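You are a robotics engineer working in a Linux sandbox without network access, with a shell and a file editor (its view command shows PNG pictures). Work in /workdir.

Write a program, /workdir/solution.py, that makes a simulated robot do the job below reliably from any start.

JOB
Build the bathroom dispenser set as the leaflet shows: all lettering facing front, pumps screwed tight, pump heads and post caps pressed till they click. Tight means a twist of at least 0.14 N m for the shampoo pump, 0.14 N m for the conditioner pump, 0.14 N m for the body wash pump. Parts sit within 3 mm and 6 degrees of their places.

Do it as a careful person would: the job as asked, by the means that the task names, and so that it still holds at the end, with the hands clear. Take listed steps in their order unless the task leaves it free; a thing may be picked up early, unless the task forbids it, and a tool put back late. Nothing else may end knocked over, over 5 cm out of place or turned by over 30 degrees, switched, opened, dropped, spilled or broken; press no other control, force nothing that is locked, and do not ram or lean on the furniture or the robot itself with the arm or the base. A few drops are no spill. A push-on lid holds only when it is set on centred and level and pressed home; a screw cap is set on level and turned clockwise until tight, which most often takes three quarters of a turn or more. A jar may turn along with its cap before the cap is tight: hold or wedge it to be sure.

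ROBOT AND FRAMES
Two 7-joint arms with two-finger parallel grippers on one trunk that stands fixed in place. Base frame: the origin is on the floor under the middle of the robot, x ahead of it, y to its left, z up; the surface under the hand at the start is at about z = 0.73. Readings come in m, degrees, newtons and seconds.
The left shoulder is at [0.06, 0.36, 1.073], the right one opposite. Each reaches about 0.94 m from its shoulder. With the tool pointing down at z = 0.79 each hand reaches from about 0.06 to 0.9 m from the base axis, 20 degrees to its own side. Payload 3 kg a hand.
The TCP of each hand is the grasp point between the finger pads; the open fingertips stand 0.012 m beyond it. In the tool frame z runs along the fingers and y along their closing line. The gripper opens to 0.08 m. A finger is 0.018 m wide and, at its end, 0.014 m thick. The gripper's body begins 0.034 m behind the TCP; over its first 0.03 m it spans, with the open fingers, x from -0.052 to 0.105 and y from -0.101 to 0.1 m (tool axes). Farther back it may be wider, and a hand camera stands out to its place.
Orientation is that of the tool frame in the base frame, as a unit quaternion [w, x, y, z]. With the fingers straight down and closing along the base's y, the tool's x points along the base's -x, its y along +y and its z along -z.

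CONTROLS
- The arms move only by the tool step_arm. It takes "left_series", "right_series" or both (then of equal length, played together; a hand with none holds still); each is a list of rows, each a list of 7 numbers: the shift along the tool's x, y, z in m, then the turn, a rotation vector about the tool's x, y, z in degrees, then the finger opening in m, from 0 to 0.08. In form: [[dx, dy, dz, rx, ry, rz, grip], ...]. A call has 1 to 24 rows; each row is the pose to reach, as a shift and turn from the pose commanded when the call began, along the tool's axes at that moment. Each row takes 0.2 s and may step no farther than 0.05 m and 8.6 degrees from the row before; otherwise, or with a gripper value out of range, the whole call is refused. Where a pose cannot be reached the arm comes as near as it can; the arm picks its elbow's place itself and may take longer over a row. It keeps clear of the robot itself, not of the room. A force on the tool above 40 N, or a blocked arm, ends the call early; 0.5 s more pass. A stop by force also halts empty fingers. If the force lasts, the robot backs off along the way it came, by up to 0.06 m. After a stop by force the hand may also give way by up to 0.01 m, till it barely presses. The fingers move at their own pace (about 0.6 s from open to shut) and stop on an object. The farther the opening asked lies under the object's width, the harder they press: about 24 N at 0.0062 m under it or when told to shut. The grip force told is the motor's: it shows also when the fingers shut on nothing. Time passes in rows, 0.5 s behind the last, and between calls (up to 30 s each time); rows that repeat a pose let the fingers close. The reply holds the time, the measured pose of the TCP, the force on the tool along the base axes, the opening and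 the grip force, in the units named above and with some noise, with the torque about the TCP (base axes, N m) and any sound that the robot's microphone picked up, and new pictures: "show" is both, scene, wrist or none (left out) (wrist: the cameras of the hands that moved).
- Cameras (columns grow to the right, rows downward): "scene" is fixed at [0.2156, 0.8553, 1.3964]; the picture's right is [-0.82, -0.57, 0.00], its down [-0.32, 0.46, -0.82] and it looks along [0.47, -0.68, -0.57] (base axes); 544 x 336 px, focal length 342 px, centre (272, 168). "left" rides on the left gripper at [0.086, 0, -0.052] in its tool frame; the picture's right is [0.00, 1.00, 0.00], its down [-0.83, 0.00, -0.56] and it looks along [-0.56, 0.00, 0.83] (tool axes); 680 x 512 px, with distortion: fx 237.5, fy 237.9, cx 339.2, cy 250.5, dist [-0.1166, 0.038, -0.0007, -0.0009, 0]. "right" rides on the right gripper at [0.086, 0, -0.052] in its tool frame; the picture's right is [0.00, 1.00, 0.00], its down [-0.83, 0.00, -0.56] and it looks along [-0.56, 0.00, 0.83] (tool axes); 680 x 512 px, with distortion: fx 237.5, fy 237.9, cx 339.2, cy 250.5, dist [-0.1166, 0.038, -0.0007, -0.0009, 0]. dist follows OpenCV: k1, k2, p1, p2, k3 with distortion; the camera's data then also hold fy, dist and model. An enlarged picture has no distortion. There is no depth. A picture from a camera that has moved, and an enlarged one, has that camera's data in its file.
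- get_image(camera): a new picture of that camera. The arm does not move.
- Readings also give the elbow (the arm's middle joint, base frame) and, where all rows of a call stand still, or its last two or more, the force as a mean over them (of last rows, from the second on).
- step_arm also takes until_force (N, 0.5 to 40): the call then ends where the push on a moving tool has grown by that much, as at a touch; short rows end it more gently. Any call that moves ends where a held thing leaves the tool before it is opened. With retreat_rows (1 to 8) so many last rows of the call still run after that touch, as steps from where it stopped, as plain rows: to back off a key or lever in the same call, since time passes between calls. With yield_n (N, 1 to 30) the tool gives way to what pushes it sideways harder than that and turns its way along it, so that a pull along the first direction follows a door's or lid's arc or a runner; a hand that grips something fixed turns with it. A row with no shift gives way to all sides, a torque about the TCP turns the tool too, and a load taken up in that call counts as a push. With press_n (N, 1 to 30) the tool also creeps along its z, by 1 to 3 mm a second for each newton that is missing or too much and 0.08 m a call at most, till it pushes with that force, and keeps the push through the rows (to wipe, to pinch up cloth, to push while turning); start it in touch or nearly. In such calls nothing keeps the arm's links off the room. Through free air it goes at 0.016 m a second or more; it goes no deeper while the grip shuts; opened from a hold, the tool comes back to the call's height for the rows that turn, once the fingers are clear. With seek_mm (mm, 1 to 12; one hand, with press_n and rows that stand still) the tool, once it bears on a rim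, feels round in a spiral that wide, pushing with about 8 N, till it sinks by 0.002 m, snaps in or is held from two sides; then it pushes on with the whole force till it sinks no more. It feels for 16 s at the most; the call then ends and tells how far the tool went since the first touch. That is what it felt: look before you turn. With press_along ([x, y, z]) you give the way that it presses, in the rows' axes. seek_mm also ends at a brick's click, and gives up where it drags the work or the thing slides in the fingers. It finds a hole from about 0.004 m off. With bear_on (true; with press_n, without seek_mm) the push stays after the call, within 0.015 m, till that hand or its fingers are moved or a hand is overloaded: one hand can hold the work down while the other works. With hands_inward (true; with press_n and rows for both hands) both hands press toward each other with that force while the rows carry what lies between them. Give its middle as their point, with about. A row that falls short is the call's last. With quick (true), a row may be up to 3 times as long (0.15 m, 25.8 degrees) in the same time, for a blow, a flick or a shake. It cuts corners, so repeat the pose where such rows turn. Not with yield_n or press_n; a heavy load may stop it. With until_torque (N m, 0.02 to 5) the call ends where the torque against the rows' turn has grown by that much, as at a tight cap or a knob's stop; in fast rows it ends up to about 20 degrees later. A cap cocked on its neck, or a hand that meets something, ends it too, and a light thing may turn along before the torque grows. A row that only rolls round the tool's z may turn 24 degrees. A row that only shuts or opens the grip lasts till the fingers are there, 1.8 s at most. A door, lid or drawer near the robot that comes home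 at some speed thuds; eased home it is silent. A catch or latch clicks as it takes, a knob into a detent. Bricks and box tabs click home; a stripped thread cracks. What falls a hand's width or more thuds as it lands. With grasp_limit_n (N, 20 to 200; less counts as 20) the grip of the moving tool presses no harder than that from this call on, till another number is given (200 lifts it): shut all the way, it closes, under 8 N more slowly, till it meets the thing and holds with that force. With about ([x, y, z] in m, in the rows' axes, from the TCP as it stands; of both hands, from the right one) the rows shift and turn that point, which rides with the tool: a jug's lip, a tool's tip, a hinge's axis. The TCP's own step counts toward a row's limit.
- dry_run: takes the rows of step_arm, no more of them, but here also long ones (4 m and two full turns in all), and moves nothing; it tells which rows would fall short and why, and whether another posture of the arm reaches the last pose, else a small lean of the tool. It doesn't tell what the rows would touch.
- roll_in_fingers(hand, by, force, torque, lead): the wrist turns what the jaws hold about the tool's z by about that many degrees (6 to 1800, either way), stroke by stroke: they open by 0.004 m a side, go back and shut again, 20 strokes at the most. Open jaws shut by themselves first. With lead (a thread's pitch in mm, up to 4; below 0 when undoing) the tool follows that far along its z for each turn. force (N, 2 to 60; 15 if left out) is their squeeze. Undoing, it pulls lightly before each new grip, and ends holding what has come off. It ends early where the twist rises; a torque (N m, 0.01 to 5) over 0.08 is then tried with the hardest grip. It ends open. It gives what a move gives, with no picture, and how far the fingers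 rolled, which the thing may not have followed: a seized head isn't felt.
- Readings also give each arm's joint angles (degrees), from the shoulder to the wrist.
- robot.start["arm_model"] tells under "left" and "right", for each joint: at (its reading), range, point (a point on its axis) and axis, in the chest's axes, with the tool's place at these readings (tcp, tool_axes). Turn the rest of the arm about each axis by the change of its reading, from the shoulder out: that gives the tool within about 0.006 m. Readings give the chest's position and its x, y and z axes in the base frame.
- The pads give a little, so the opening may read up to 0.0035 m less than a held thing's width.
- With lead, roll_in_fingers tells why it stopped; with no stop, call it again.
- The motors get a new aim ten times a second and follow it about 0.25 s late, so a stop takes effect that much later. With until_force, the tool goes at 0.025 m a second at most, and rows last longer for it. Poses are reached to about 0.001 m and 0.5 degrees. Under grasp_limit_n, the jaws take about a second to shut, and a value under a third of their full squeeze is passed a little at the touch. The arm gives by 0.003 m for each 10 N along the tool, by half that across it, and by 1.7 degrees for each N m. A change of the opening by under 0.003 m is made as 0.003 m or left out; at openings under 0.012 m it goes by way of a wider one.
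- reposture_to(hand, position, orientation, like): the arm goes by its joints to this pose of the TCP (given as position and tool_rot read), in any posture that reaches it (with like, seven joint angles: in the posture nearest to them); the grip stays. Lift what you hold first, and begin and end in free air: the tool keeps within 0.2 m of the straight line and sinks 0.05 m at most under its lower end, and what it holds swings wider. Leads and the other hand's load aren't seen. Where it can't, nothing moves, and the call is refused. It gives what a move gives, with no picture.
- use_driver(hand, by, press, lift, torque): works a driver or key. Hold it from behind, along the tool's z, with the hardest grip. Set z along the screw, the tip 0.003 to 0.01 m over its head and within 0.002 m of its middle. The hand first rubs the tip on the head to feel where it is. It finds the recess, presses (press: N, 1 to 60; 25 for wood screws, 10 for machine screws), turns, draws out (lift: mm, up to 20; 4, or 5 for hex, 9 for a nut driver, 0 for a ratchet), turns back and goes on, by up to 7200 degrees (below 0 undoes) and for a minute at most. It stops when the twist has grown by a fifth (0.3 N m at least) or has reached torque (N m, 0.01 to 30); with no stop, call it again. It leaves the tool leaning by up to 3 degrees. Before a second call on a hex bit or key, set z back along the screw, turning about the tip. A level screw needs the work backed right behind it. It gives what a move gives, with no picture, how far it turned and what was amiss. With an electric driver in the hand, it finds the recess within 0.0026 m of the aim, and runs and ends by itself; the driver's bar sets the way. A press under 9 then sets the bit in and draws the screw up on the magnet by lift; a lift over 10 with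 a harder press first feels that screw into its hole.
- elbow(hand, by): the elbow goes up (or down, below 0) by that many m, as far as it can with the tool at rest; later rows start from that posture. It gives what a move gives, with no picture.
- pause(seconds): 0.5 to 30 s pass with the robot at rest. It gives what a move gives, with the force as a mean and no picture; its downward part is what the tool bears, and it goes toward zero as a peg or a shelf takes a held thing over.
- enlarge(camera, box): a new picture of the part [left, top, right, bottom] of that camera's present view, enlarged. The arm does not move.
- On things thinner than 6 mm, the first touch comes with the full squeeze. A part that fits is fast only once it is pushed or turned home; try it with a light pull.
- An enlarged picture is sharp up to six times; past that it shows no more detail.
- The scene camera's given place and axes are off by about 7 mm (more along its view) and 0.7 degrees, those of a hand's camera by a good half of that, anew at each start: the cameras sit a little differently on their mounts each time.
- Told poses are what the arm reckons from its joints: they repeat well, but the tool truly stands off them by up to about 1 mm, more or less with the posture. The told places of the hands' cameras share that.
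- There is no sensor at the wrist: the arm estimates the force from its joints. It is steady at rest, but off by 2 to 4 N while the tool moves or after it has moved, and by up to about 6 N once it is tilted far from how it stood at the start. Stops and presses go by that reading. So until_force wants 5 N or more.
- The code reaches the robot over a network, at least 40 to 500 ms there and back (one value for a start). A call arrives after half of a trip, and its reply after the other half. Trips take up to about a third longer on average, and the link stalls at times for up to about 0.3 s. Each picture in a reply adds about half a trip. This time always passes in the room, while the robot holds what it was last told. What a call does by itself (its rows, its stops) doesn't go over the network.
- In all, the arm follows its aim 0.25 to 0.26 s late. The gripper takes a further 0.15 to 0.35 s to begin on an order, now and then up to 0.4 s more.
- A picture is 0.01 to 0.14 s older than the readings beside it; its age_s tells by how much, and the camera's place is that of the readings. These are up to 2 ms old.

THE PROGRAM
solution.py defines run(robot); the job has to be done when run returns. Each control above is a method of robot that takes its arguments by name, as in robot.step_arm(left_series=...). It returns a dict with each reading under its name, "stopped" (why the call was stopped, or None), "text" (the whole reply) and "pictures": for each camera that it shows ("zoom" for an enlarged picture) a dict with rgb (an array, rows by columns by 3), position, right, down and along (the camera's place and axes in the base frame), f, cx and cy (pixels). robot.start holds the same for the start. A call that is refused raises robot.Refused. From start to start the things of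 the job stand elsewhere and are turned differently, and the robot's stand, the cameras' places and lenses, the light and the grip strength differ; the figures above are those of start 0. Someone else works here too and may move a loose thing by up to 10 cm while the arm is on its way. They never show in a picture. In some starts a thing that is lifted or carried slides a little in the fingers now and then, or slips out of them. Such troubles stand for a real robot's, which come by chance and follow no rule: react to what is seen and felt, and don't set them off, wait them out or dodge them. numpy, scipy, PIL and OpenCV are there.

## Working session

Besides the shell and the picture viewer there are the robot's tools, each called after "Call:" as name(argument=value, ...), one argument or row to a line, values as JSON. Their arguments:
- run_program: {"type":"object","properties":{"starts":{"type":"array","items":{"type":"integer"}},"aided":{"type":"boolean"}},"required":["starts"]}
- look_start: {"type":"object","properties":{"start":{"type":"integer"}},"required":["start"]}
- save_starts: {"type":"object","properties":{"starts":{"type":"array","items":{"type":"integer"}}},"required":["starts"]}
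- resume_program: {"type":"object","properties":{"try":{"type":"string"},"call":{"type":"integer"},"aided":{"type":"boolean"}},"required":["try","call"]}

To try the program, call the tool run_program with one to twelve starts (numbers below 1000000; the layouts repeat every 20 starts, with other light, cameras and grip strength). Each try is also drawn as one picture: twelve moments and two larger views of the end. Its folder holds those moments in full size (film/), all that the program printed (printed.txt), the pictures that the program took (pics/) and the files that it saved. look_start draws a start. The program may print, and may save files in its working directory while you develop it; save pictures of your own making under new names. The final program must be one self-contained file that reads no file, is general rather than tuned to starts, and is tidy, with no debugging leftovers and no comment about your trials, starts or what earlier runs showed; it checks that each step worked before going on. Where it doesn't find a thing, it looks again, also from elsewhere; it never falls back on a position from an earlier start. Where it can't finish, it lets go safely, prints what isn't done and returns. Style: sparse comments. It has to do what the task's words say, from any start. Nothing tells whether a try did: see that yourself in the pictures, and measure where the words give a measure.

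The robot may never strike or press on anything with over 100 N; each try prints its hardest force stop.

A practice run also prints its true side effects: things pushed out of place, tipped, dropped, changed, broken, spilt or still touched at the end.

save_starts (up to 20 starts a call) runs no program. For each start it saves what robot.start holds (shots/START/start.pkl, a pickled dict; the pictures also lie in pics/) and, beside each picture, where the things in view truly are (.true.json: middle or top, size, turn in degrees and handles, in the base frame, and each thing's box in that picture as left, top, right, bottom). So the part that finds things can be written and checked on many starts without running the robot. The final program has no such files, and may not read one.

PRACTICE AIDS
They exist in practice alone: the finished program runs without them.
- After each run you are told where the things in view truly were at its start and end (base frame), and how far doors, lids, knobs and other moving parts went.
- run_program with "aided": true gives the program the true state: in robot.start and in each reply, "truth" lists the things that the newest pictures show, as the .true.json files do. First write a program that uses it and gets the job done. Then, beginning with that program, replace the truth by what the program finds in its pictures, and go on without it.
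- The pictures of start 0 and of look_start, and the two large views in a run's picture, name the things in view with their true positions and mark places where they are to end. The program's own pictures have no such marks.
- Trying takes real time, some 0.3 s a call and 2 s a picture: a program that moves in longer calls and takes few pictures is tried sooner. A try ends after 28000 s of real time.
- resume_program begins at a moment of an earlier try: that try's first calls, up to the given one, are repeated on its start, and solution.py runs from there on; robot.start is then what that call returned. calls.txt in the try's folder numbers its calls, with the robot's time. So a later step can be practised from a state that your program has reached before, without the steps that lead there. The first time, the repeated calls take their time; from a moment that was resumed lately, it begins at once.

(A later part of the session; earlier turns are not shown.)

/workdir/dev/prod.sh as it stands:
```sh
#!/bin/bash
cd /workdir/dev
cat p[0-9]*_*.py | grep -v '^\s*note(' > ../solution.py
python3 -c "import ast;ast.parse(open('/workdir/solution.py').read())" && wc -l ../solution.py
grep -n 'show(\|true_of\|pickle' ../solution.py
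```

```bash
cd /workdir; cut -c1-200 runs/051*/log.txt | grep -v 'bears\|felt' | head -90
```

```text
== state 466 before shampoo name plate
  #466 v0 t1182 c1 pick shampoo name plate (562.5 340.9 733.7 y-100.2 t0.0) left 0.000 (-0.0 -5.3 25.8 y-90.0 t154.0) 35 
  #471 v1 t1199 c1 sight shampoo name plate (563.2 341.0 733.6 y-100.0 t0.0) 0.930  | err 0.2 -0.0 -0.4 y-0.0 truetilt 0
  #473 v1 t1206 c1 gripped   49.300 30.100 
      #475 dry_run {} stopped: None {'every row is in reach': ''}
  #479 v2 t1220 c3 holdfits   0.92/0.0/0.1 0.92/0.0/0.1 0.92/0.0/0.1 0.88/2.7/0.1 0.92/0.3/0.1 0.74/6.0/0.0 
  #479 v2 t1220 c3 sight shampoo name plate (518.4 102.0 761.2 y-89.6 t0.1) 0.925 hold (-0.4 -0.0 0.4 y0.1 t0.0)  | err 0.5 -0.0 0.2 y0.4 truetilt 0
  #480 v3 t1220 c3 sight stand (559.8 40.1 730.6 y-89.9 t0.0) 0.698  | err -0.2 0.1 0.1 y0.1 truetilt 0
  #481 v4 t1220 c4 sight stand (559.8 40.0 730.6 y-89.8 t0.0) 0.707  | err -0.2 0.0 0.1 y0.2 truetilt 0
      #489 dry_run {} stopped: None {'left hand would fall short': 'row 2 (row 2: joint 5, 6 at its end (1 is at the shoulder); short by 0.012 m and 0.0 degrees; another posture of the arm reaches the
  #489 v4 t1235 c4 lean   15.000 0.020 [ 62.7  31.9 -18.5 121.5 137.2 -13.8 -91.4] 
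      #490 dry_run {} stopped: None {'every row is in reach': ''}
      #492 reposture_to {} stopped: None {}
  #494 v5 t1246 c4 sight stand (559.6 40.1 730.4 y-89.8 t0.0) 0.706  | err -0.4 0.1 -0.1 y0.2 truetilt 0
  #495 v6 t1246 c5 sight stand (559.6 40.1 730.3 y-89.8 t0.0) 0.684  | err -0.4 0.1 -0.2 y0.2 truetilt 0
  #496 v7 t1246 c5 overhang shampoo name plate  -0.700 [ -0. -78. 226.]  | err -0.6 -0.0 0.4 y0.2 truetilt 0 
== state 496 before body wash name plate
  #499 v8 t1258 c6 sight body wash name plate (577.7 421.6 733.6 y-100.2 t0.0) 0.839  | err 0.7 0.6 -0.4 y-0.2 truetilt 0
  #499 v8 t1258 c6 face body wash name plate (577.7 421.6 733.6 y-100.2 t0.0) 0.172 4142.069 
  #499 v8 t1258 c6 pick body wash name plate (577.7 421.6 733.6 y-100.2 t0.0) left 0.000 (-0.0 -5.3 25.8 y-90.0 t154.0) 24 
  #502 v9 t1268 c6 sight body wash name plate (577.9 421.4 733.6 y-100.3 t0.0) 0.862  | err 0.9 0.4 -0.4 y-0.3 truetilt 0
  #504 v9 t1275 c6 gripped   49.300 30.100 
      #506 dry_run {} stopped: None {'every row is in reach': ''}
  #510 v10 t1291 c9 holdfits   0.92/0.0/0.2 0.92/0.0/0.2 0.92/0.0/0.2 0.76/2.6/0.2 0.74/6.1/0.0 0.75/8.9/0.1 
  #510 v10 t1291 c9 sight body wash name plate (519.0 -21.1 762.5 y-89.6 t0.2) 0.917 hold (-0.7 0.0 0.7 y0.2 t0.0)  | err 1.0 -0.1 0.5 y0.4 truetilt 0
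  #511 v11 t1291 c9 sight stand (559.7 39.7 730.7 y-89.7 t0.0) 0.672  | err -0.3 -0.3 0.2 y0.3 truetilt 0
  #512 v12 t1291 c9 sight stand (559.7 39.7 730.7 y-89.7 t0.0) 0.673  | err -0.3 -0.3 0.2 y0.3 truetilt 0
      #520 dry_run {} stopped: None {'left hand would fall short': 'row 2 (row 2: joint 5, 6 at its end (1 is at the shoulder); short by 0.109 m and 0.0 degrees; another posture of the arm reaches the
  #520 v12 t1306 c10 lean   15.000 0.020 [ 59.5  42.9  -7.4  97.5 145.3 -28.8 -96.2] 
      #521 dry_run {} stopped: None {'every row is in reach': ''}
      #523 reposture_to {} stopped: None {}
  #525 v13 t1318 c10 sight stand (559.7 40.3 730.5 y-89.8 t0.0) 0.706  | err -0.3 0.3 0.0 y0.2 truetilt 0
  #526 v14 t1318 c10 sight stand (559.7 40.3 730.5 y-89.8 t0.0) 0.672  | err -0.3 0.3 -0.0 y0.2 truetilt 0
  #527 v15 t1318 c10 overhang body wash name plate  -0.700 [  0. -79. 227.]  | err -0.1 0.2 0.5 y0.2 truetilt 0 
== state 527 before conditioner name plate
  #531 v16 t1332 c12 sight conditioner name plate (548.6 260.5 733.7 y-100.2 t0.0) 0.753  | err 0.6 0.5 -0.3 y-0.2 truetilt 0
  #531 v16 t1332 c12 face conditioner name plate (548.6 260.5 733.7 y-100.2 t0.0) 0.138 3111.219 
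  #531 v16 t1332 c12 pick conditioner name plate (548.6 260.5 733.7 y-100.2 t0.0) left 0.200 (-0.0 -4.7 35.4 y-90.0 t157.0) 47 
  #534 v17 t1343 c12 sight conditioner name plate (548.8 260.1 733.7 y-100.2 t0.0) 0.906  | err 0.8 0.1 -0.3 y-0.2 truetilt 0
  #536 v17 t1350 c12 gripped   49.000 30.000 
  #541 v18 t1363 c15 holdfits   0.92/0.0/-0.1 0.92/0.0/-0.1 0.57/0.0/-0.0 0.92/0.3/0.0 0.85/1.8/0.1 0.75/5.6/-0.3 
  #541 v18 t1363 c15 sight conditioner name plate (518.8 40.6 761.5 y-89.8 t0.2) 0.916 hold (-0.2 0.0 0.0 y-0.1 t0.0)  | err 0.8 0.6 -0.5 y0.2 truetilt 0
  #542 v19 t1363 c15 sight stand (559.8 39.7 730.8 y-89.5 t0.0) 0.606  | err -0.2 -0.3 0.3 y0.5 truetilt 0
  #543 v20 t1363 c16 sight stand (559.9 39.6 730.7 y-89.5 t0.0) 0.578  | err -0.1 -0.4 0.2 y0.5 truetilt 0
  #552 v21 t1382 c16 sight stand (560.2 40.2 730.7 y-89.7 t0.0) 0.645  | err 0.2 0.2 0.2 y0.3 truetilt 0
  #553 v22 t1382 c17 sight stand (560.1 40.0 730.5 y-89.7 t0.0) 0.682  | err 0.1 0.0 0.0 y0.3 truetilt 0
  #554 v23 t1382 c17 overhang conditioner name plate  -0.800 [  0. -79. 226.]  | err 0.1 0.8 0.5 y0.3 truetilt 0 
== state 554 before shampoo name plate
      #555 dry_run {} stopped: None {'every row is in reach': ''}
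      #557 reposture_to {} stopped: None {}
  #559 v24 t1393 c18 sight stand (559.6 40.0 730.4 y-89.8 t0.0) 0.655  | err -0.4 -0.0 -0.1 y0.2 truetilt 0
  #560 v25 t1393 c18 sight stand (559.5 40.0 730.4 y-89.8 t0.0) 0.651  | err -0.5 -0.0 -0.1 y0.2 truetilt 0
  #561 v26 t1393 c18 overhang shampoo name plate  -0.700 [ -0. -78. 227.]  | err -0.7 -0.2 0.4 y0.2 truetilt 0 
== state 561 before body wash name plate
  #564 v27 t1404 c19 sight stand (559.8 40.2 730.3 y-89.8 t0.0) 0.665  | err -0.2 0.2 -0.2 y0.2 truetilt 0
  #565 v28 t1404 c19 sight stand (559.7 40.1 730.3 y-89.8 t0.0) 0.678  | err -0.3 0.1 -0.2 y0.2 truetilt 0
  #566 v29 t1404 c19 overhang body wash name plate  3.900 [ -0. -79. 226.]  | err -2.1 0.0 0.3 y0.2 truetilt 10 
  #574 v30 t1432 c20 sight stand (559.8 40.3 730.4 y-89.8 t0.0) 0.712  | err -0.2 0.3 -0.1 y0.2 truetilt 0
  #575 v31 t1432 c21 sight stand (559.8 40.2 730.3 y-89.8 t0.0) 0.711  | err -0.2 0.2 -0.2 y0.2 truetilt 0
  #576 v32 t1432 c21 overhang body wash name plate  -0.600 [  1. -93. 263.]  | err 0.0 0.2 0.4 y0.2 truetilt 0 
      #580 reposture_to {} stopped: None {}
NOT PLACED []
```

```bash
cd /workdir/dev; cat p1_fit.py p2_parts.py
```

```text
# ---------------------------------------------------------------- shapes and their fit to pictures

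class Shape:
    """Edges and solids of a part; built in millimetres, kept in metres."""

    def __init__(self, step=3.0):
        self.step = step
        self.rows, self.boxes, self.tubes = [], [], []

    def table(self):
        return np.array(self.rows)

    def balls(self):
        """Rows of x, y, z and radius along the edges."""
        return self.table[::2][:, [0, 1, 2, 12]]

    def hulls(self):
        """The corners of each solid."""
        turn = np.linspace(0, 2 * np.pi, 12, endpoint=False)
        rims = [[(x + r * np.cos(a), y + r * np.sin(a), z) for a in turn for z in (z0, z1)]
                for x, y, z0, z1, r in self.tubes]
        return [c + h * CUBE for c, h in self.boxes] + [np.array(rim) for rim in rims]

    def core(self):
        """Points spread evenly through its solids."""
        P = self.bounds[0] + self.bounds[1] * np.random.default_rng(0).uniform(-1, 1, (2000, 3))
        return P[self.distance(P) < -MM][:60]

    def bounds(self):
        P = np.concatenate(self.hulls)
        return (P.max(0) + P.min(0)) / 2, (P.max(0) - P.min(0)) / 2

    def corners(self, margin=0.0):
        return self.bounds[0] + (self.bounds[1] + margin) * CUBE

    def _add(self, P, T, n1, n2, r, weight):
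        for row in zip(P, *(np.broadcast_to(v, P.shape) for v in (T, n1, n2))):
            self.rows.append(np.concatenate([row[0] * MM, *row[1:], [r * MM, weight]]))
        return self

    def line(self, a, b, n1=EZ, n2=EZ, r=0.0, weight=1.0):
        a, b = np.array(a, float), np.array(b, float)
        n = max(2, int(round(np.linalg.norm(b - a) / self.step)))
        s = (np.arange(n)[:, None] + 0.8) / (n + 0.6)
        return self._add(a + s * (b - a), unit(b - a), n1, n2, r, weight)

    def ring(self, x, y, z, radius, up=1, out=0, r=0.0, weight=1.0):
        a = np.linspace(0, 2 * np.pi, max(24, int(6.3 * radius / self.step)), endpoint=False)
        e = np.stack([np.cos(a), np.sin(a), 0 * a], 1)
        P = np.array([x, y, z - up * r]) + e * (radius - r)
        return self._add(P, np.cross(EZ, e), EZ * up, e if out else EZ * up, r, weight)

    def window(self, x, y, z, w, d):
        c = [(x - w / 2, y - d / 2, z), (x + w / 2, y - d / 2, z), (x + w / 2, y + d / 2, z), (x - w / 2, y + d / 2, z)]
        for i in range(4):
            self.line(c[i - 1], c[i])
        return self

    def box(self, x, y, z0, z1, w, d, r=0.0, foot=0.0, weight=1.0):
        c, h = np.array([x, y, (z0 + z1) / 2]), np.array([w, d, z1 - z0]) / 2
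        self.boxes.append((c * MM, (h - 0.3 * r - 0.1) * MM))
        for k, si, sj in itertools.product(range(3), (-1, 1), (-1, 1)):
            n1, n2 = np.eye(3)[k - 1] * si, np.eye(3)[k - 2] * sj
            share = weight * (foot if min(n1[2], n2[2]) < 0 else 1.0)
            if share:
                mid, half = c + (n1 + n2) * (h - r), np.eye(3)[k] * (h - r)
                self.line(mid - half, mid + half, n1, n2, r, share)
        return self

    def tube(self, x, y, z0, z1, radius, r=0.0, top=1.0, foot=0.0, weight=1.0):
        self.tubes.append(np.array([x, y, z0 + 0.3 * r + 0.1, z1 - 0.3 * r - 0.1, radius - 0.3 * r - 0.15]) * MM)
        self.line((x, y, z0 + r), (x, y, z1 - r), ZERO, ZERO, radius, weight)
        for z, up, share in ((z1, 1, top), (z0, -1, foot)):
            if share:
                self.ring(x, y, z, radius, up, 1, r, share * weight)
        return self

    def include(self, other, p):
        """Takes in another shape, shifted by p (m)."""
        every = max(1, round(self.step / other.step))
        self.rows += [np.concatenate([row[:3] + p, row[3:]]) for row in other.rows[::every]]
        self.boxes += [(c + p, h) for c, h in other.boxes]
        self.tubes += [tube + (p[0], p[1], p[2], p[2], 0) for tube in other.tubes]
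        return self

    def hides(self, P, eye):
        """Which points lie behind a solid as seen from eye (own frame)."""
        D = eye - P
        D = np.where(np.abs(D) < 1e-9, 1e-9, D)
        hit = np.zeros(len(P), bool)
        for c, h in self.boxes:
            a, b = (c - h - P) / D, (c + h - P) / D
            hit |= np.maximum(np.minimum(a, b).max(1), 0) < np.minimum(np.maximum(a, b).min(1), 1)
        for x, y, z0, z1, radius in self.tubes:
            Q = P[:, :2] - (x, y)
            dd, qd = (D[:, :2] ** 2).sum(1), (Q * D[:, :2]).sum(1)
            root = np.sqrt(np.maximum(qd ** 2 - dd * ((Q ** 2).sum(1) - radius ** 2), 0))
            a, b = (z0 - P[:, 2]) / D[:, 2], (z1 - P[:, 2]) / D[:, 2]
            near = np.maximum(np.maximum((-qd - root) / dd, np.minimum(a, b)), 0)
            hit |= near < np.minimum(np.minimum((-qd + root) / dd, np.maximum(a, b)), 1)
        return hit

    def distance(self, P):
        """Signed distance of the points (own frame) to the nearest solid."""
        spans = [np.abs(P - c) - h for c, h in self.boxes]
        for x, y, z0, z1, radius in self.tubes:
            spans.append(np.stack([np.hypot(P[:, 0] - x, P[:, 1] - y) - radius,
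                                   np.abs(P[:, 2] - (z0 + z1) / 2) - (z1 - z0) / 2], 1))
        return np.min([np.linalg.norm(np.maximum(s, 0), axis=1) + np.minimum(s.max(1), 0) for s in spans], 0)

    def gap(self, balls, T, most):
        """Least distance to the balls (rows of x, y, z, radius), which T puts into the own frame."""
        P = apply(T, balls[:, :3])
        near = (np.abs(P - self.bounds[0]) - self.bounds[1]).max(1) - balls[:, 3] < most
        return min(most, (self.distance(P[near]) - balls[near, 3]).min()) if near.any() else most

    def outline(self, eye):
        """Points, tangents and weights of the edges that show from eye (own frame)."""
        E = self.table
        P, T, n1, n2, r, w = E[:, :3], E[:, 3:6], E[:, 6:9], E[:, 9:12], E[:, 12:13], E[:, 13]
        ray = unit(eye - P)
        side = unit(np.cross(T, ray))
        steep = np.abs((T * ray).sum(1)) < 0.97
        sharp = (r[:, 0] == 0) & (np.maximum((n1 * ray).sum(1), (n2 * ray).sum(1)) > 0.05)
        keep = [(P, sharp)]
        for s in (side, -side):
            keep.append((P + r * s, (r[:, 0] > 0) & (np.minimum((s * n1).sum(1), (s * n2).sum(1)) > -1e-6)))
        index = np.concatenate([np.nonzero(k & steep)[0] for _, k in keep])
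        Q = np.concatenate([q[k & steep] for q, k in keep])
        seen = ~self.hides(Q, eye)
        return Q[seen], T[index][seen], w[index][seen]


class Lens:
    """A hand camera's told mount, and what the true one differs by."""
    SPREAD = np.array([3e-3] * 3 + [6e-3] * 3)

    def __init__(self, mount):
        self.mount, self.error, self.table = mount, np.zeros(6), np.zeros(3)


def camera_axes(pic):
    u, _, vt = np.linalg.svd(np.array([pic['right'], pic['down'], pic['along']], float).T)
    return u @ vt


class View:
    """An undistorted picture, taken by a hand whose TCP stood at tcp."""

    def __init__(self, pic, lens, tcp, opening):
        self.rgb, self.lens, self.opening = pic['rgb'], lens, opening
        self.f, self.centre = float(pic['f']), np.array([pic['cx'], pic['cy']], float)
        self.tool = frame(tcp, camera_axes(pic) @ lens.mount[:3, :3].T)
        self.told = self.tool @ lens.mount
        self.size = np.array(self.rgb.shape[1::-1])
        self.tone = self.blurred(0.8)

    def blurred(self, sigma):
        return cv2.GaussianBlur(self.rgb.astype(np.float32), (0, 0), sigma)

    def pose(self, error=None):
        return nudged(self.told, self.lens.error if error is None else error)

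    def eye(self):
        return self.pose()[:3, 3]

    def project(self, P, error=None):
        Q = apply(inv(self.pose(error)), P)
        return self.centre + self.f * Q[..., :2] / np.maximum(Q[..., 2:], 1e-3)

    def scale(self, P):
        """Pixels to the metre at P."""
        return self.f / max(apply(inv(self.pose()), P)[2], 0.02)

    def shows(self, P, margin=3, hand=True):
        uv = self.project(P)
        ok = ((uv > margin) & (uv < self.size - 1 - margin)).all(-1)
        if hand and self.opening is not None:
            back = inv(self.tool)
            ok &= ~hand_screen(round(self.opening, 3)).hides(apply(back, P), apply(back, self.eye()))
        return ok

    def edges(self, shape, T, others=()):
        """The shape's visible edge points: own frame, pixels, pixel normals, weights."""
        eye = self.eye()
        Q, D, w = shape.outline(apply(inv(T), eye))
        P = apply(T, Q)
        ok = self.shows(P)
        for other, O in others:
            ok &= ~other.hides(apply(inv(O), P), apply(inv(O), eye))
        uv = self.project(P[ok])
        along = unit(self.project(apply(T, Q[ok] + 1e-4 * D[ok])) - uv)
        return Q[ok], uv, along[:, ::-1] * (1, -1), w[ok]


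def sample(img, uv):
    flat = np.asarray(uv, np.float32).reshape(-1, 2)
    padded = np.resize(flat, (len(flat) // 1024 + 1, 1024, 2))
    out = cv2.remap(img, padded, None, cv2.INTER_LINEAR, borderMode=cv2.BORDER_REPLICATE)
    return out.reshape((-1,) + img.shape[2:])[:len(flat)].reshape(np.shape(uv)[:-1] + img.shape[2:])


def find_edges(view, uv, normal, reach):
    """Offsets (px) of the likeliest edges along the normals, and the trust in each."""
    n = int(np.ceil(reach)) + 1
    across = uv[:, None] + np.arange(-n - 1, n + 2)[None, :, None] * normal[:, None]
    along = (normal[:, ::-1] * (1, -1))[:, None]
    strip = sum(sample(view.tone, across + k * along) for k in (-1.5, 0, 1.5)) / 3
    g = np.sqrt((((strip[:, 2:] - strip[:, :-2]) / 2) ** 2).mean(-1))
    d = np.arange(-n + 1, n)
    mid = g[:, 1:-1]
    strength = ((mid >= g[:, :-2]) & (mid > g[:, 2:])) * mid / (strip[:, 2:-2].mean(-1) + 14)
    merit = strength / (strength + 0.06) * np.exp(-0.5 * (d / (0.7 * reach)) ** 2)
    k, i = merit.argmax(1), np.arange(len(uv))
    a, b, c = g[i, k], g[i, k + 1], g[i, k + 2]
    offset = d[k] + np.clip(0.5 * (c - a) / np.maximum(2 * b - a - c, 1e-6), -0.5, 0.5)
    return offset, strength[i, k] ** 2 / (strength[i, k] ** 2 + 0.03 ** 2)


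class Sight:
    """A shape at a pose in some views. spread tells how far each of its six degrees of
    freedom may give (m, rad), in the axes of pivot; others are the (shape, pose) pairs that may hide it."""

    def __init__(self, shape, pose, views, spread, others=(), pivot=np.eye(4)):
        self.shape, self.pose, self.views, self.others, self.pivot = shape, pose, views, others, pivot
        self.spread, self.share = np.array(spread, float), 0.0


def refine(sights, reach=(3, 2, 1.2, 0.8, 0.6), lens=None):
    """Moves the sights (and the lens, if given) onto the edges within reach (mm) of them.
    Leaves in each sight the share of its outline that was found."""
    spread = np.concatenate([s.spread for s in sights] + [Lens.SPREAD if lens else np.zeros(6)])
    active = np.nonzero(spread)[0]
    x = np.concatenate([np.zeros(6 * len(sights)), lens.error if lens else np.zeros(6)])
    starts = [(squared(s.pose) @ squared(s.pivot), inv(squared(s.pivot))) for s in sights]

    def moved(x):
        return [nudged(T, x[6 * k:6 * k + 6]) @ back for k, (T, back) in enumerate(starts)]

    for span in reach:
        found, totals = [], np.full(len(sights), 8.0)
        for k, sight in enumerate(sights):
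            for view in sight.views:
                Q, uv, normal, w = view.edges(sight.shape, sight.pose, sight.others)
                if len(Q):
                    px = max(1.5, span * MM * view.scale(apply(sight.pose, Q.mean(0))))
                    offset, trust = find_edges(view, uv, normal, px)
                    found.append((k, view, Q, uv + offset[:, None] * normal, normal, w * trust, px))
                    totals[k] += w.sum()
        if not found:
            return

        def misses(x):
            poses = moved(x)
            return np.concatenate([((v.project(apply(poses[k], Q), x[-6:] if lens else None) - goal) * n).sum(1)
                                   for k, v, Q, goal, n, _, _ in found])

        owner = np.concatenate([np.full(len(f[2]), f[0]) for f in found])
        trust = np.concatenate([f[5] for f in found])
        width = np.concatenate([np.full(len(f[2]), 0.4 * f[6]) for f in found])
        weight = trust / (3 * width) ** 2
        e = misses(x)
        J = np.stack([(misses(x + 1e-6 * np.eye(len(x))[i]) - e) / 1e-6 for i in active], 1)
        step = np.zeros(len(active))
        for _ in range(6):
            W = weight / (1 + ((e + J @ step) / width) ** 2) ** 2
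            H = J.T @ (J * W[:, None]) + np.diag(spread[active] ** -2)
            step = -np.linalg.solve(H, J.T @ (W * e) + x[active] / spread[active] ** 2)
        x[active] += step
        near = trust * (np.abs(e + J @ step) < 2 * width)
        for k, (sight, T) in enumerate(zip(sights, moved(x))):
            sight.pose, sight.share = T, near[owner == k].sum() / totals[k]
        if lens:
            lens.error = x[-6:].copy()


def fit(shape, pose, views, spread=(1, 1, 0, 0, 0, 1), reach=(3, 2, 1.2, 0.8, 0.6), others=(), pivot=None):
    """The fitted pose and the share of the outline found; spread is in the axes of pivot, else of the base."""
    sight = Sight(shape, pose, views, spread, others, frame(R=pose[:3, :3].T) if pivot is None else inv(pose) @ pivot)
    refine([sight], reach)
    return sight.pose, sight.share


def search(shape, poses, views, span, step, others=(), keep=1, belief=None):
    """Best poses among those given, each shifted level by up to span (mm). Returns (score, pose) pairs.
    belief(T, shifts), if given, weighs the scores."""
    ticks = np.arange(-int(span / step), int(span / step) + 1) * step * MM
    shifts = np.array([(x, y, 0) for x in ticks for y in ticks])
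    slopes = []
    for view in views:
        blur = max(0.8, 0.45 * step * MM * view.scale(poses[0][:3, 3]))
        tone = np.log(view.blurred(blur) + 14)
        gx, gy = (cv2.Sobel(tone, -1, *k, ksize=1) * (blur + 0.6) / 2.8 for k in ((1, 0), (0, 1)))
        tensor = np.stack([(gx * gx).mean(2), 2 * (gx * gy).mean(2), (gy * gy).mean(2)], -1)
        slopes.append(tensor / (tensor[..., :1] + tensor[..., 2:] + 0.03 ** 2))
    ranked = []
    for T in poses:
        score, total = np.zeros(len(shifts)), 1e-9
        for view, slope in zip(views, slopes):
            Q, _, n, w = view.edges(shape, T, others)
            some = slice(None, None, len(Q) // 200 + 1)
            Q, n, w = Q[some], n[some], w[some]
            if len(Q):
                uv = view.project(apply(T, Q)[None] + shifts[:, None])
                cos2 = np.stack([n[:, 0] ** 2 - n[:, 1] ** 2, 2 * n[:, 0] * n[:, 1], n[:, 1] ** 2 - n[:, 0] ** 2], 1)
                score += np.einsum('spk,pk->s', sample(slope, uv), cos2 * w[:, None])
                total += w.sum()
        score *= belief(T, shifts) if belief else 1.0
        ranked.append((score.max() / total, frame(shifts[score.argmax()]) @ T))
    return sorted(ranked, key=lambda pair: -pair[0])[:keep]


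# ---------------------------------------------------------------- the parts
# Millimetres; the origin is under the middle and the front is toward -y.

PITCH, POCKET_Y, FLOOR, SLOT_Y, POST_X, POST_TOP = 62.0, 16.0, 10.0, -41.0, 106.0, 108.7
SEAT, CAP_SEAT, PUMP_SEAT, HEAD_SEAT, LEAD = 12.0, 116.3, 121.0, 147.5, 3.0


def stand_shape():
    s = Shape(4).box(0, 0, 0, FLOOR, 240, 100, foot=0.3)
    s.box(0, 16.3, FLOOR, 34.6, 182.4, 57.6).box(0, SLOT_Y, FLOOR, 19.3, 180.2, 10.9)
    for x in (-PITCH, 0, PITCH):
        s.window(x, POCKET_Y, 34.6, 50.4, 50.4).window(x, SLOT_Y, 19.3, 51.9, 5.6)
    for x in (-POST_X, POST_X):
        s.tube(x, POCKET_Y, FLOOR, POST_TOP, 5.9).tube(x, POCKET_Y, POST_TOP, 127.4, 3.95, 1.3)
    return s


def bottle_shape():
    width, height, rounding, top = 48, 96.0, 5.5, 121.9
    s = Shape(2.5).box(0, 0, 0, height - 0.5, width - 1, width - 1, 6, weight=0)
    s.tube(0, 0, height + 4, top, 11.55).ring(0, 0, top, 8.35)
    for out, along in ((EX, EY), (EY, -EX), (-EX, -EY), (-EY, EX)):
        corner = (out + along) * (width / 2 - rounding)
        s.line(corner + 5 * EZ, corner + (height - 6) * EZ, out, along, rounding)
        for z, up, weight in ((height - rounding, EZ, 1.5), (rounding, -EZ, 0.6)):
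            middle = out * (width / 2 - rounding) + z * EZ
            s.line(middle - 19 * along, middle + 19 * along, out, up, rounding, weight)
    return s


def bar_shape():
    s = Shape(3).box(0, 0, 0, 8, 240, 40, foot=0.5)
    for x, radius in ((-POST_X, 4.8), (-PITCH, 13), (0, 13), (PITCH, 13), (POST_X, 4.8)):
        s.ring(x, 0, 8, radius)
    return s


def cap_shape():
    s = Shape(1).tube(0, 0, 0, 15, 9, foot=0.6)
    s.tubes.append(np.array([0, 0, 15, 18.9, 5]) * MM)
    return s.ring(0, 0, 19, 5)


def head_shape():
    s = Shape(1.2).tube(0, 0, 8.8, 20.4, 12, 2.8, foot=1).tube(0, 0, 0, 8.8, 8.8, top=0, foot=0.5)
    return s.box(0, -21.9, 12.8, 18.1, 8.1, 27.8, 1.0, foot=1)


def pump_shape():
    s = Shape(1.5).tube(0, 0, 0, 16, 15.53, 0.6).ring(0, 0, 0, 15.86, -1, 1, weight=0.6)
    s.tube(0, 0, 16, 35.3, 4.55, top=0).ring(0, 0, 36.8, 3.5)
    return s.tube(0, 0, -84, 0, 2.7, top=0, weight=0.2)


def plate_shape():
    s = Shape(1.2).box(0, 0, 0, 28, 50, 4, foot=0.3)
    for stripe in (24.4, 25.55):
        s.line((-21, -2, stripe), (21, -2, stripe), -EY, -EY, weight=0.5)
    return s


def pump_rack_shape():
    s = Shape(4).box(0, 0, 92, 100, 190, 44, foot=0.5).box(0, 0, 0, 10, 190, 64, foot=0.3)
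    return s.box(-90, 0, 10, 92, 10, 44).box(90, 0, 10, 92, 10, 44)


def plate_rack_shape():
    s = Shape(4).box(0, 0, 0, 11, 230, 34, foot=0.3)
    return s.line((-115, 2.6, 11), (115, 2.6, 11)).line((-115, -2.6, 11), (115, -2.6, 11))


STAND, BOTTLE, BAR, CAP, HEAD = stand_shape(), bottle_shape(), bar_shape(), cap_shape(), head_shape()
PUMP, PLATE, PUMP_RACK, PLATE_RACK = pump_shape(), plate_shape(), pump_rack_shape(), plate_rack_shape()
BAR_REST = Shape(2).box(-74, 0, 0, 12, 10, 50).box(74, 0, 0, 12, 10, 50).box(0, 0, 0, 5, 148, 12)
LEAFLET, LEAFLET_LEAN = Shape(100).box(0, 30, 0, 314, 421, 60), frame(R=rot(-EX * np.radians(29)))
```

```bash
cd /workdir/dev; cat p6_plan.py; ./prod.sh; python3 -m pyflakes ../solution.py 2>&1 | head; grep -n 'note(' ../solution.py
```

```text
# ---------------------------------------------------------------- planning

OPEN_TO_TAKE, OPEN_TO_LEAVE = 12 * MM, 8 * MM
Way = collections.namedtuple('Way', 'cost arm grasp start goal')


def poses_at(part, spot, postures):
    return [spot @ mm(yaw=yaw) @ P for P in postures for yaw in turns(360 if tilt_of(P) > 5 else part.symmetry, 30)]


class Planner(Bench):
    def awkwardness(self, arm, part, T, grasp, lift, play, solids):
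        """How near taking or leaving the part at T comes to a limit or a solid; infinite if it can't be done."""
        tool = T @ grasp.pose
        lifted = raised(tool, lift * MM)
        slack = min(arm.slack(tool), arm.slack(lifted))
        if slack < 0:
            return np.inf
        hand, gaps, hover = hand_skin(round(grasp.width + play, 3)), np.inf, arm.hover(tool)
        solids = [solid for solid in solids if not (part.drop and solid[0] is part.shape)] + [(part.shape, T)]
        for P in (tool, (tool + hover) / 2, hover, lifted):
            gaps = np.minimum(gaps, self.gaps(hand, P, solids, 5 * MM))
            if gaps.min() < 0.3 * MM:
                return np.inf
        return (np.maximum(1 - gaps / (4 * MM), 0) ** 2).sum() + 1.5 * max(1 - slack, 0) ** 2 + arm.cramped(tool)

    def easiest(self, arm, part, T, grasp, lift, play, solids):
        """The least awkward of the poses that are the same as T to the part, with its awkwardness."""
        best, facing = (np.inf, T), 0.0 if part.symmetry else wrap(yaw_of(self.stand.pose) + 90)
        for P in sorted(twins(T, part.symmetry), key=lambda P: abs(wrap(closing_yaw(P @ grasp.pose) - facing))):
            best = min(best, (self.awkwardness(arm, part, P, grasp, lift, play, solids), P), key=lambda pair: pair[0])
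            if best[0] < 0.1:
                break
        return best

    def choose(self, part, start, goal, solids=None, enough=0.0, takes=None):
        """The best way to bring the part from start to goal with one grasp; takes keeps what is known of start."""
        def reaches(pose):
            return any(arm.slack(T @ grasp.pose) > 0 for T in twins(pose, part.symmetry))

        solids, takes = solids or self.solids(part), {} if takes is None else takes
        best, arms = Way(np.inf, None, None, start, goal), sorted(self.arms, key=lambda arm: arm.stretch(start @ DOWN))
        for grasp, arm in itertools.product(part.grasps + part.rescues * bool(tilt_of(start) > 5), arms):
            dislike = grasp.dislike + 0.4 * part.tries[arm, grasp]
            if best.cost <= max(enough, dislike + 0.05):
                continue
            if (arm, grasp) not in takes:
                takes[arm, grasp] = 0.0 if reaches(start) else np.inf, None
            take, P = takes[arm, grasp]
            if dislike + take + 0.05 < best.cost and reaches(goal):
                if P is None:
                    take, P = takes[arm, grasp] = self.easiest(arm, part, start, grasp, part.draw, OPEN_TO_TAKE, solids)
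                if dislike + take + 0.05 < best.cost:
                    leave, Q = self.easiest(arm, part, goal, grasp, part.depth + 12, OPEN_TO_LEAVE, solids)
                    best = min(best, Way(dislike + take + leave, arm, grasp, P, Q), key=lambda way: way.cost)
        return best

    def small_parts(self, but):
        """The loose parts that may be set aside for the sake of this one."""
        parts = self.caps + self.heads + (self.bottles if self.fallen(but) else [])
        return [t for t in parts if t is not but and t.pose is not None and not t.seated and not self.fallen(t)]

    def in_the_way(self, part):
        """The small parts to be set aside so that the hand gets at this one."""
        cost, small = self.choose(part, part.pose, part.pose, enough=2).cost, self.small_parts(part)
        way = self.choose(part, part.pose, part.pose, self.solids(part, *small), enough=0.5)
        if way.cost + 2.5 >= cost:
            return []
        alone, *beside = [self.awkwardness(way.arm, part, way.start, way.grasp, part.draw, OPEN_TO_TAKE, solids)
                          for solids in [[]] + [[t.solid()] for t in small]]
        return [t for t, awkward in zip(small, beside) if awkward > alone + 0.3]

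    def place_of(self, part, stand=None):
        """Where the part is to be let go."""
        T = (self.stand.pose if stand is None else stand) @ part.goal
        if part.host and part.host.seated:
            T[:2, 3] = part.host.pose[:2, 3]
        return raised(T, part.drop * MM)

    def rehearse(self, stand):
        """How awkward the whole job would be with the stand at this pose."""
        poses = {thing: thing.pose for thing in self.things if thing.pose is not None} | {self.stand: stand}
        total = 0.0
        for part in self.parts:
            goal = self.place_of(part, stand)
            start = poses.pop(part, goal)
            solids = self.fixtures + [(thing.shape, T) for thing, T in poses.items()]
            cost = np.inf
            for T in twins(start, part.outline) if part.face else [start]:
                if cost > 0.7:
                    cost = min(cost, self.choose(part, T, goal, solids, enough=0.7).cost)
            if cost > 2 and part.lies:
                small = self.small_parts(part)
                solids = self.fixtures + [(thing.shape, T) for thing, T in poses.items() if thing not in small]
                cost = min(cost, 2 + sum(self.choose(part, T, T, solids, enough=0.7).cost for T in (start, goal)))
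            total, poses[part] = total + np.clip(cost - 0.7, 0, 10), stand @ part.goal
        return total

    def free_spots(self, thing, poses, margin):
        """How far the thing's footprint would be from all else at each pose; zero off the table."""
        others = [t for t in self.things if t is not thing and t.pose is not None]
        P = np.concatenate([apply(t.pose, t.shape.balls[:, :3]) for t in others])
        radii = np.concatenate([t.shape.balls[:, 3] for t in others])
        if self.leaflet is not None:
            foot = apply(self.leaflet, np.arange(-0.21, 0.211, 0.01)[:, None] * EX)
            P, radii = np.concatenate([P, foot]), np.concatenate([radii, np.full(len(foot), 0.01)])
        middle, half = thing.shape.bounds
        room = []
        for T in poses:
            beyond = np.maximum(np.abs(apply(inv(T), P) - middle) - half, 0)[:, :2]
            gap = (np.linalg.norm(beyond, axis=1) - radii).min()
            room.append(gap * self.on_table(apply(T, thing.shape.corners()), margin))
        return np.array(room)

    def carrying_cost(self, T):
        """How awkward it is to bring the stand to T, and how high it has to be lifted for that."""
        way = self.choose(self.stand, self.stand.pose, T, enough=0.8)
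        if way.arm is None:
            return np.inf
        start, goal = (raised(P @ way.grasp.pose, self.stand.draw * MM) for P in (way.start, way.goal))
        balls = loaded_hand(way.grasp.width, STAND, inv(way.grasp.pose))
        vias = self.route(way.arm, start, goal, balls, self.solids(self.stand), 0.0)
        if vias is None:
            return np.inf
        lift, off_centre = max(P[2, 3] for P in vias) - start[2, 3], abs(way.grasp.pose[0, 3])
        return way.cost + lift * (30 + 1e4 * off_centre)

    def spot_for_stand(self):
        """The cost of the best pose in which the stand faces the robot and both hands can work on it, and that pose."""
        here = self.stand.pose
        poses = [here] + [mm(x, y, self.level / MM, yaw) for x in range(440, 701, 20) for y in range(-160, 161, 20)
                          for yaw in range(-150, -29, 10)]
        room = self.free_spots(self.stand, poses, 0.02)
        costs = np.array([(wrap(yaw_of(T) + 90) / 50) ** 2 + ((T[0, 3] - 0.52) / 0.13) ** 2 + (T[1, 3] / 0.15) ** 2
                          + 2 * apart(T, here)[0] for T in poses]) + 3 * np.maximum(1 - room / 0.05, 0) ** 2
        costs[1:][room[1:] < 0.012] = np.inf
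        costs[0] -= 1.0
        best, tried = (np.inf, here), []
        for k in np.argsort(costs):
            T = poses[k]
            if costs[k] + 0.5 >= best[0] or len(tried) > (11 if best[0] < 10 else 24):
                break
            if all(apart(T, O)[0] > 0.035 or apart(T, O)[1] > 15 for O in tried):
                tried.append(T)
                cost = costs[k] + (self.carrying_cost(T) if k else 0.0)
                if cost + 0.3 < best[0]:
                    total = self.rehearse(T)
                    note('spot', self.stand, T, costs[k], room[k], cost - costs[k], total)
                    best = min(best, (cost + total, T), key=lambda pair: pair[0])
        return best

    def bottles_in_the_way(self):
        """The bottles to be set aside so that the stand can be turned, and the stand's spot."""
        poses = {bottle: bottle.pose for bottle in self.bottles if bottle.pose is not None}
        cost, spot = self.spot_for_stand()
        near = sorted(poses, key=lambda bottle: apart(bottle.pose, self.stand.pose)[0])
        aside = []
        for count, bottle in enumerate(near, 1):
            if cost < 4 or apart(bottle.pose, self.stand.pose)[0] > 0.25:
                break
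            bottle.pose = None
            without = self.spot_for_stand()
            if without[0] + 1.5 * (count - len(aside)) < cost:
                (cost, spot), aside = without, near[:count]
        for bottle, T in poses.items():
            bottle.pose = T
        return aside, spot

    def spots_between(self, part, goal, wished, away_from=()):
        """Free places on the table from which a hand gets to the part and to goal; the handiest and roomiest first."""
        def reached(A, B):
            return any(max(arm.stretch(A), arm.stretch(B)) < reach for arm in self.arms)

        def tool_at(T):
            return frame(apply(T, part.grasps[0].pose[:3, 3])) @ DOWN

        start, end = tool_at(part.pose), tool_at(goal)
        reach = max(0.69, *(min(arm.stretch(T) for arm in self.arms) + 0.001 for T in (start, end)))
        spots = [mm(x, y, self.level / MM) for x in range(400, 781, 20) for y in range(-420, 481, 30)]
        spots = [T for T in spots if reached(start, tool_at(T)) and reached(tool_at(T), end)
                 and all(apart(T, O)[0] > 0.21 for O in away_from)]
        room = self.free_spots(part, spots, 0.03)
        costs = [apart(T, part.pose)[0] + 2 * max(T[0, 3] - 0.62, 0) + 8 * max(wished - r, 0)
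                 for T, r in zip(spots, room)]
        return [spots[k] for k in np.argsort(costs) if room[k] > 0.02][:15]

    def edge_spots(self, part):
        """Free places so near the table's front edge that the hand's camera can hang down before it."""
        spots = [self.table @ mm(60 - self.table_size[0] / 2, y) for y in range(-360, 361, 30)]
        room = self.free_spots(part, spots, 0.02)
        costs = [apart(T, part.pose)[0] + 8 * max(0.06 - r, 0) for T, r in zip(spots, room)]
        return [spots[k] for k in np.argsort(costs) if room[k] > 0.015]

    def best_stop(self, part, spots, onward, postures=(np.eye(4),), most=np.inf):
        """The cost of the best pose at one of the spots, and that pose.
        onward gives the poses that may follow it; getting to one of them counts for no more than most."""
        solids, takes, best = self.solids(part), {}, (np.inf, None)
        plain = self.choose(part, part.pose, part.pose, solids, 0.3, takes).cost
        for spot in spots:
            if best[0] <= 1.5 + plain / 2 + self.fallen(part):
                break
            for T in poses_at(part, spot, postures):
                crowded = self.gaps(part.shape.balls, T, solids[1:]).min() < 0.01
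                if crowded or not self.on_table(apply(T, part.shape.corners()), 0.02):
                    continue
                cost = self.choose(part, part.pose, T, solids, 0.3, takes).cost
                if cost + 0.1 < best[0]:
                    known, rest = {}, most
                    for goal in onward(spot):
                        if rest > 0.5:
                            rest = min(rest, self.choose(part, T, goal, solids, 0.3, known).cost)
                    best = min(best, (cost + rest, T), key=lambda pair: pair[0])
        return best

    def stopover(self, part, goal, away_from=()):
        """A free pose on the table by which the part can get to goal."""
        T = self.best_stop(part, self.spots_between(part, goal, 0.06, away_from), lambda _: [goal])[1]
        if T is None:
            raise Trouble(f'no way was found to bring the {part.name} to its place')
        return T

    def righting(self, part):
        """Where to set a fallen part down a quarter turn nearer to upright, or where to lay it first for that.
        None for a part that does not stand on the table and can go straight to its place."""
        goal, up = self.place_of(part), part.pose[2, :3]
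        now = max(part.rests, key=lambda P: max(T[2, :3] @ up for T in twins(P, part.symmetry)))
        better = [P for P in part.rests if abs(tilt_of(P) + 90 - max(tilt_of(now), 90)) < 5]
        spots, edge = self.spots_between(part, goal, 0.12), self.edge_spots(part) if part.rescues else []
        T = self.best_stop(part, spots + edge, lambda _: [goal], better, 4)[1]
        cost = self.choose(part, part.pose, goal if T is None else T).cost if T is not None or not better else np.inf
        if cost > 2.5:
            def onward(spot):
                return [P for at in edge or [spot] for P in poses_at(part, at, better)] or [goal]

            detour, P = self.best_stop(part, spots, onward, [now])
            if detour + 0.7 < cost:
                return P
        if not np.isfinite(cost):
            raise Trouble(f'no way was found to stand the {part.name} up')
        return T
2314 ../solution.py
python3.13: No module named pyflakes
558:        self.note(start)
571:    def note(self, reply):
667:            reply = self.note(self.robot.step_arm(**{self.side + '_series': self.rows(chunk)}, **options))
717:            self.note(self.robot.reposture_to(hand=self.side, position=T[:3, 3].tolist(),
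```

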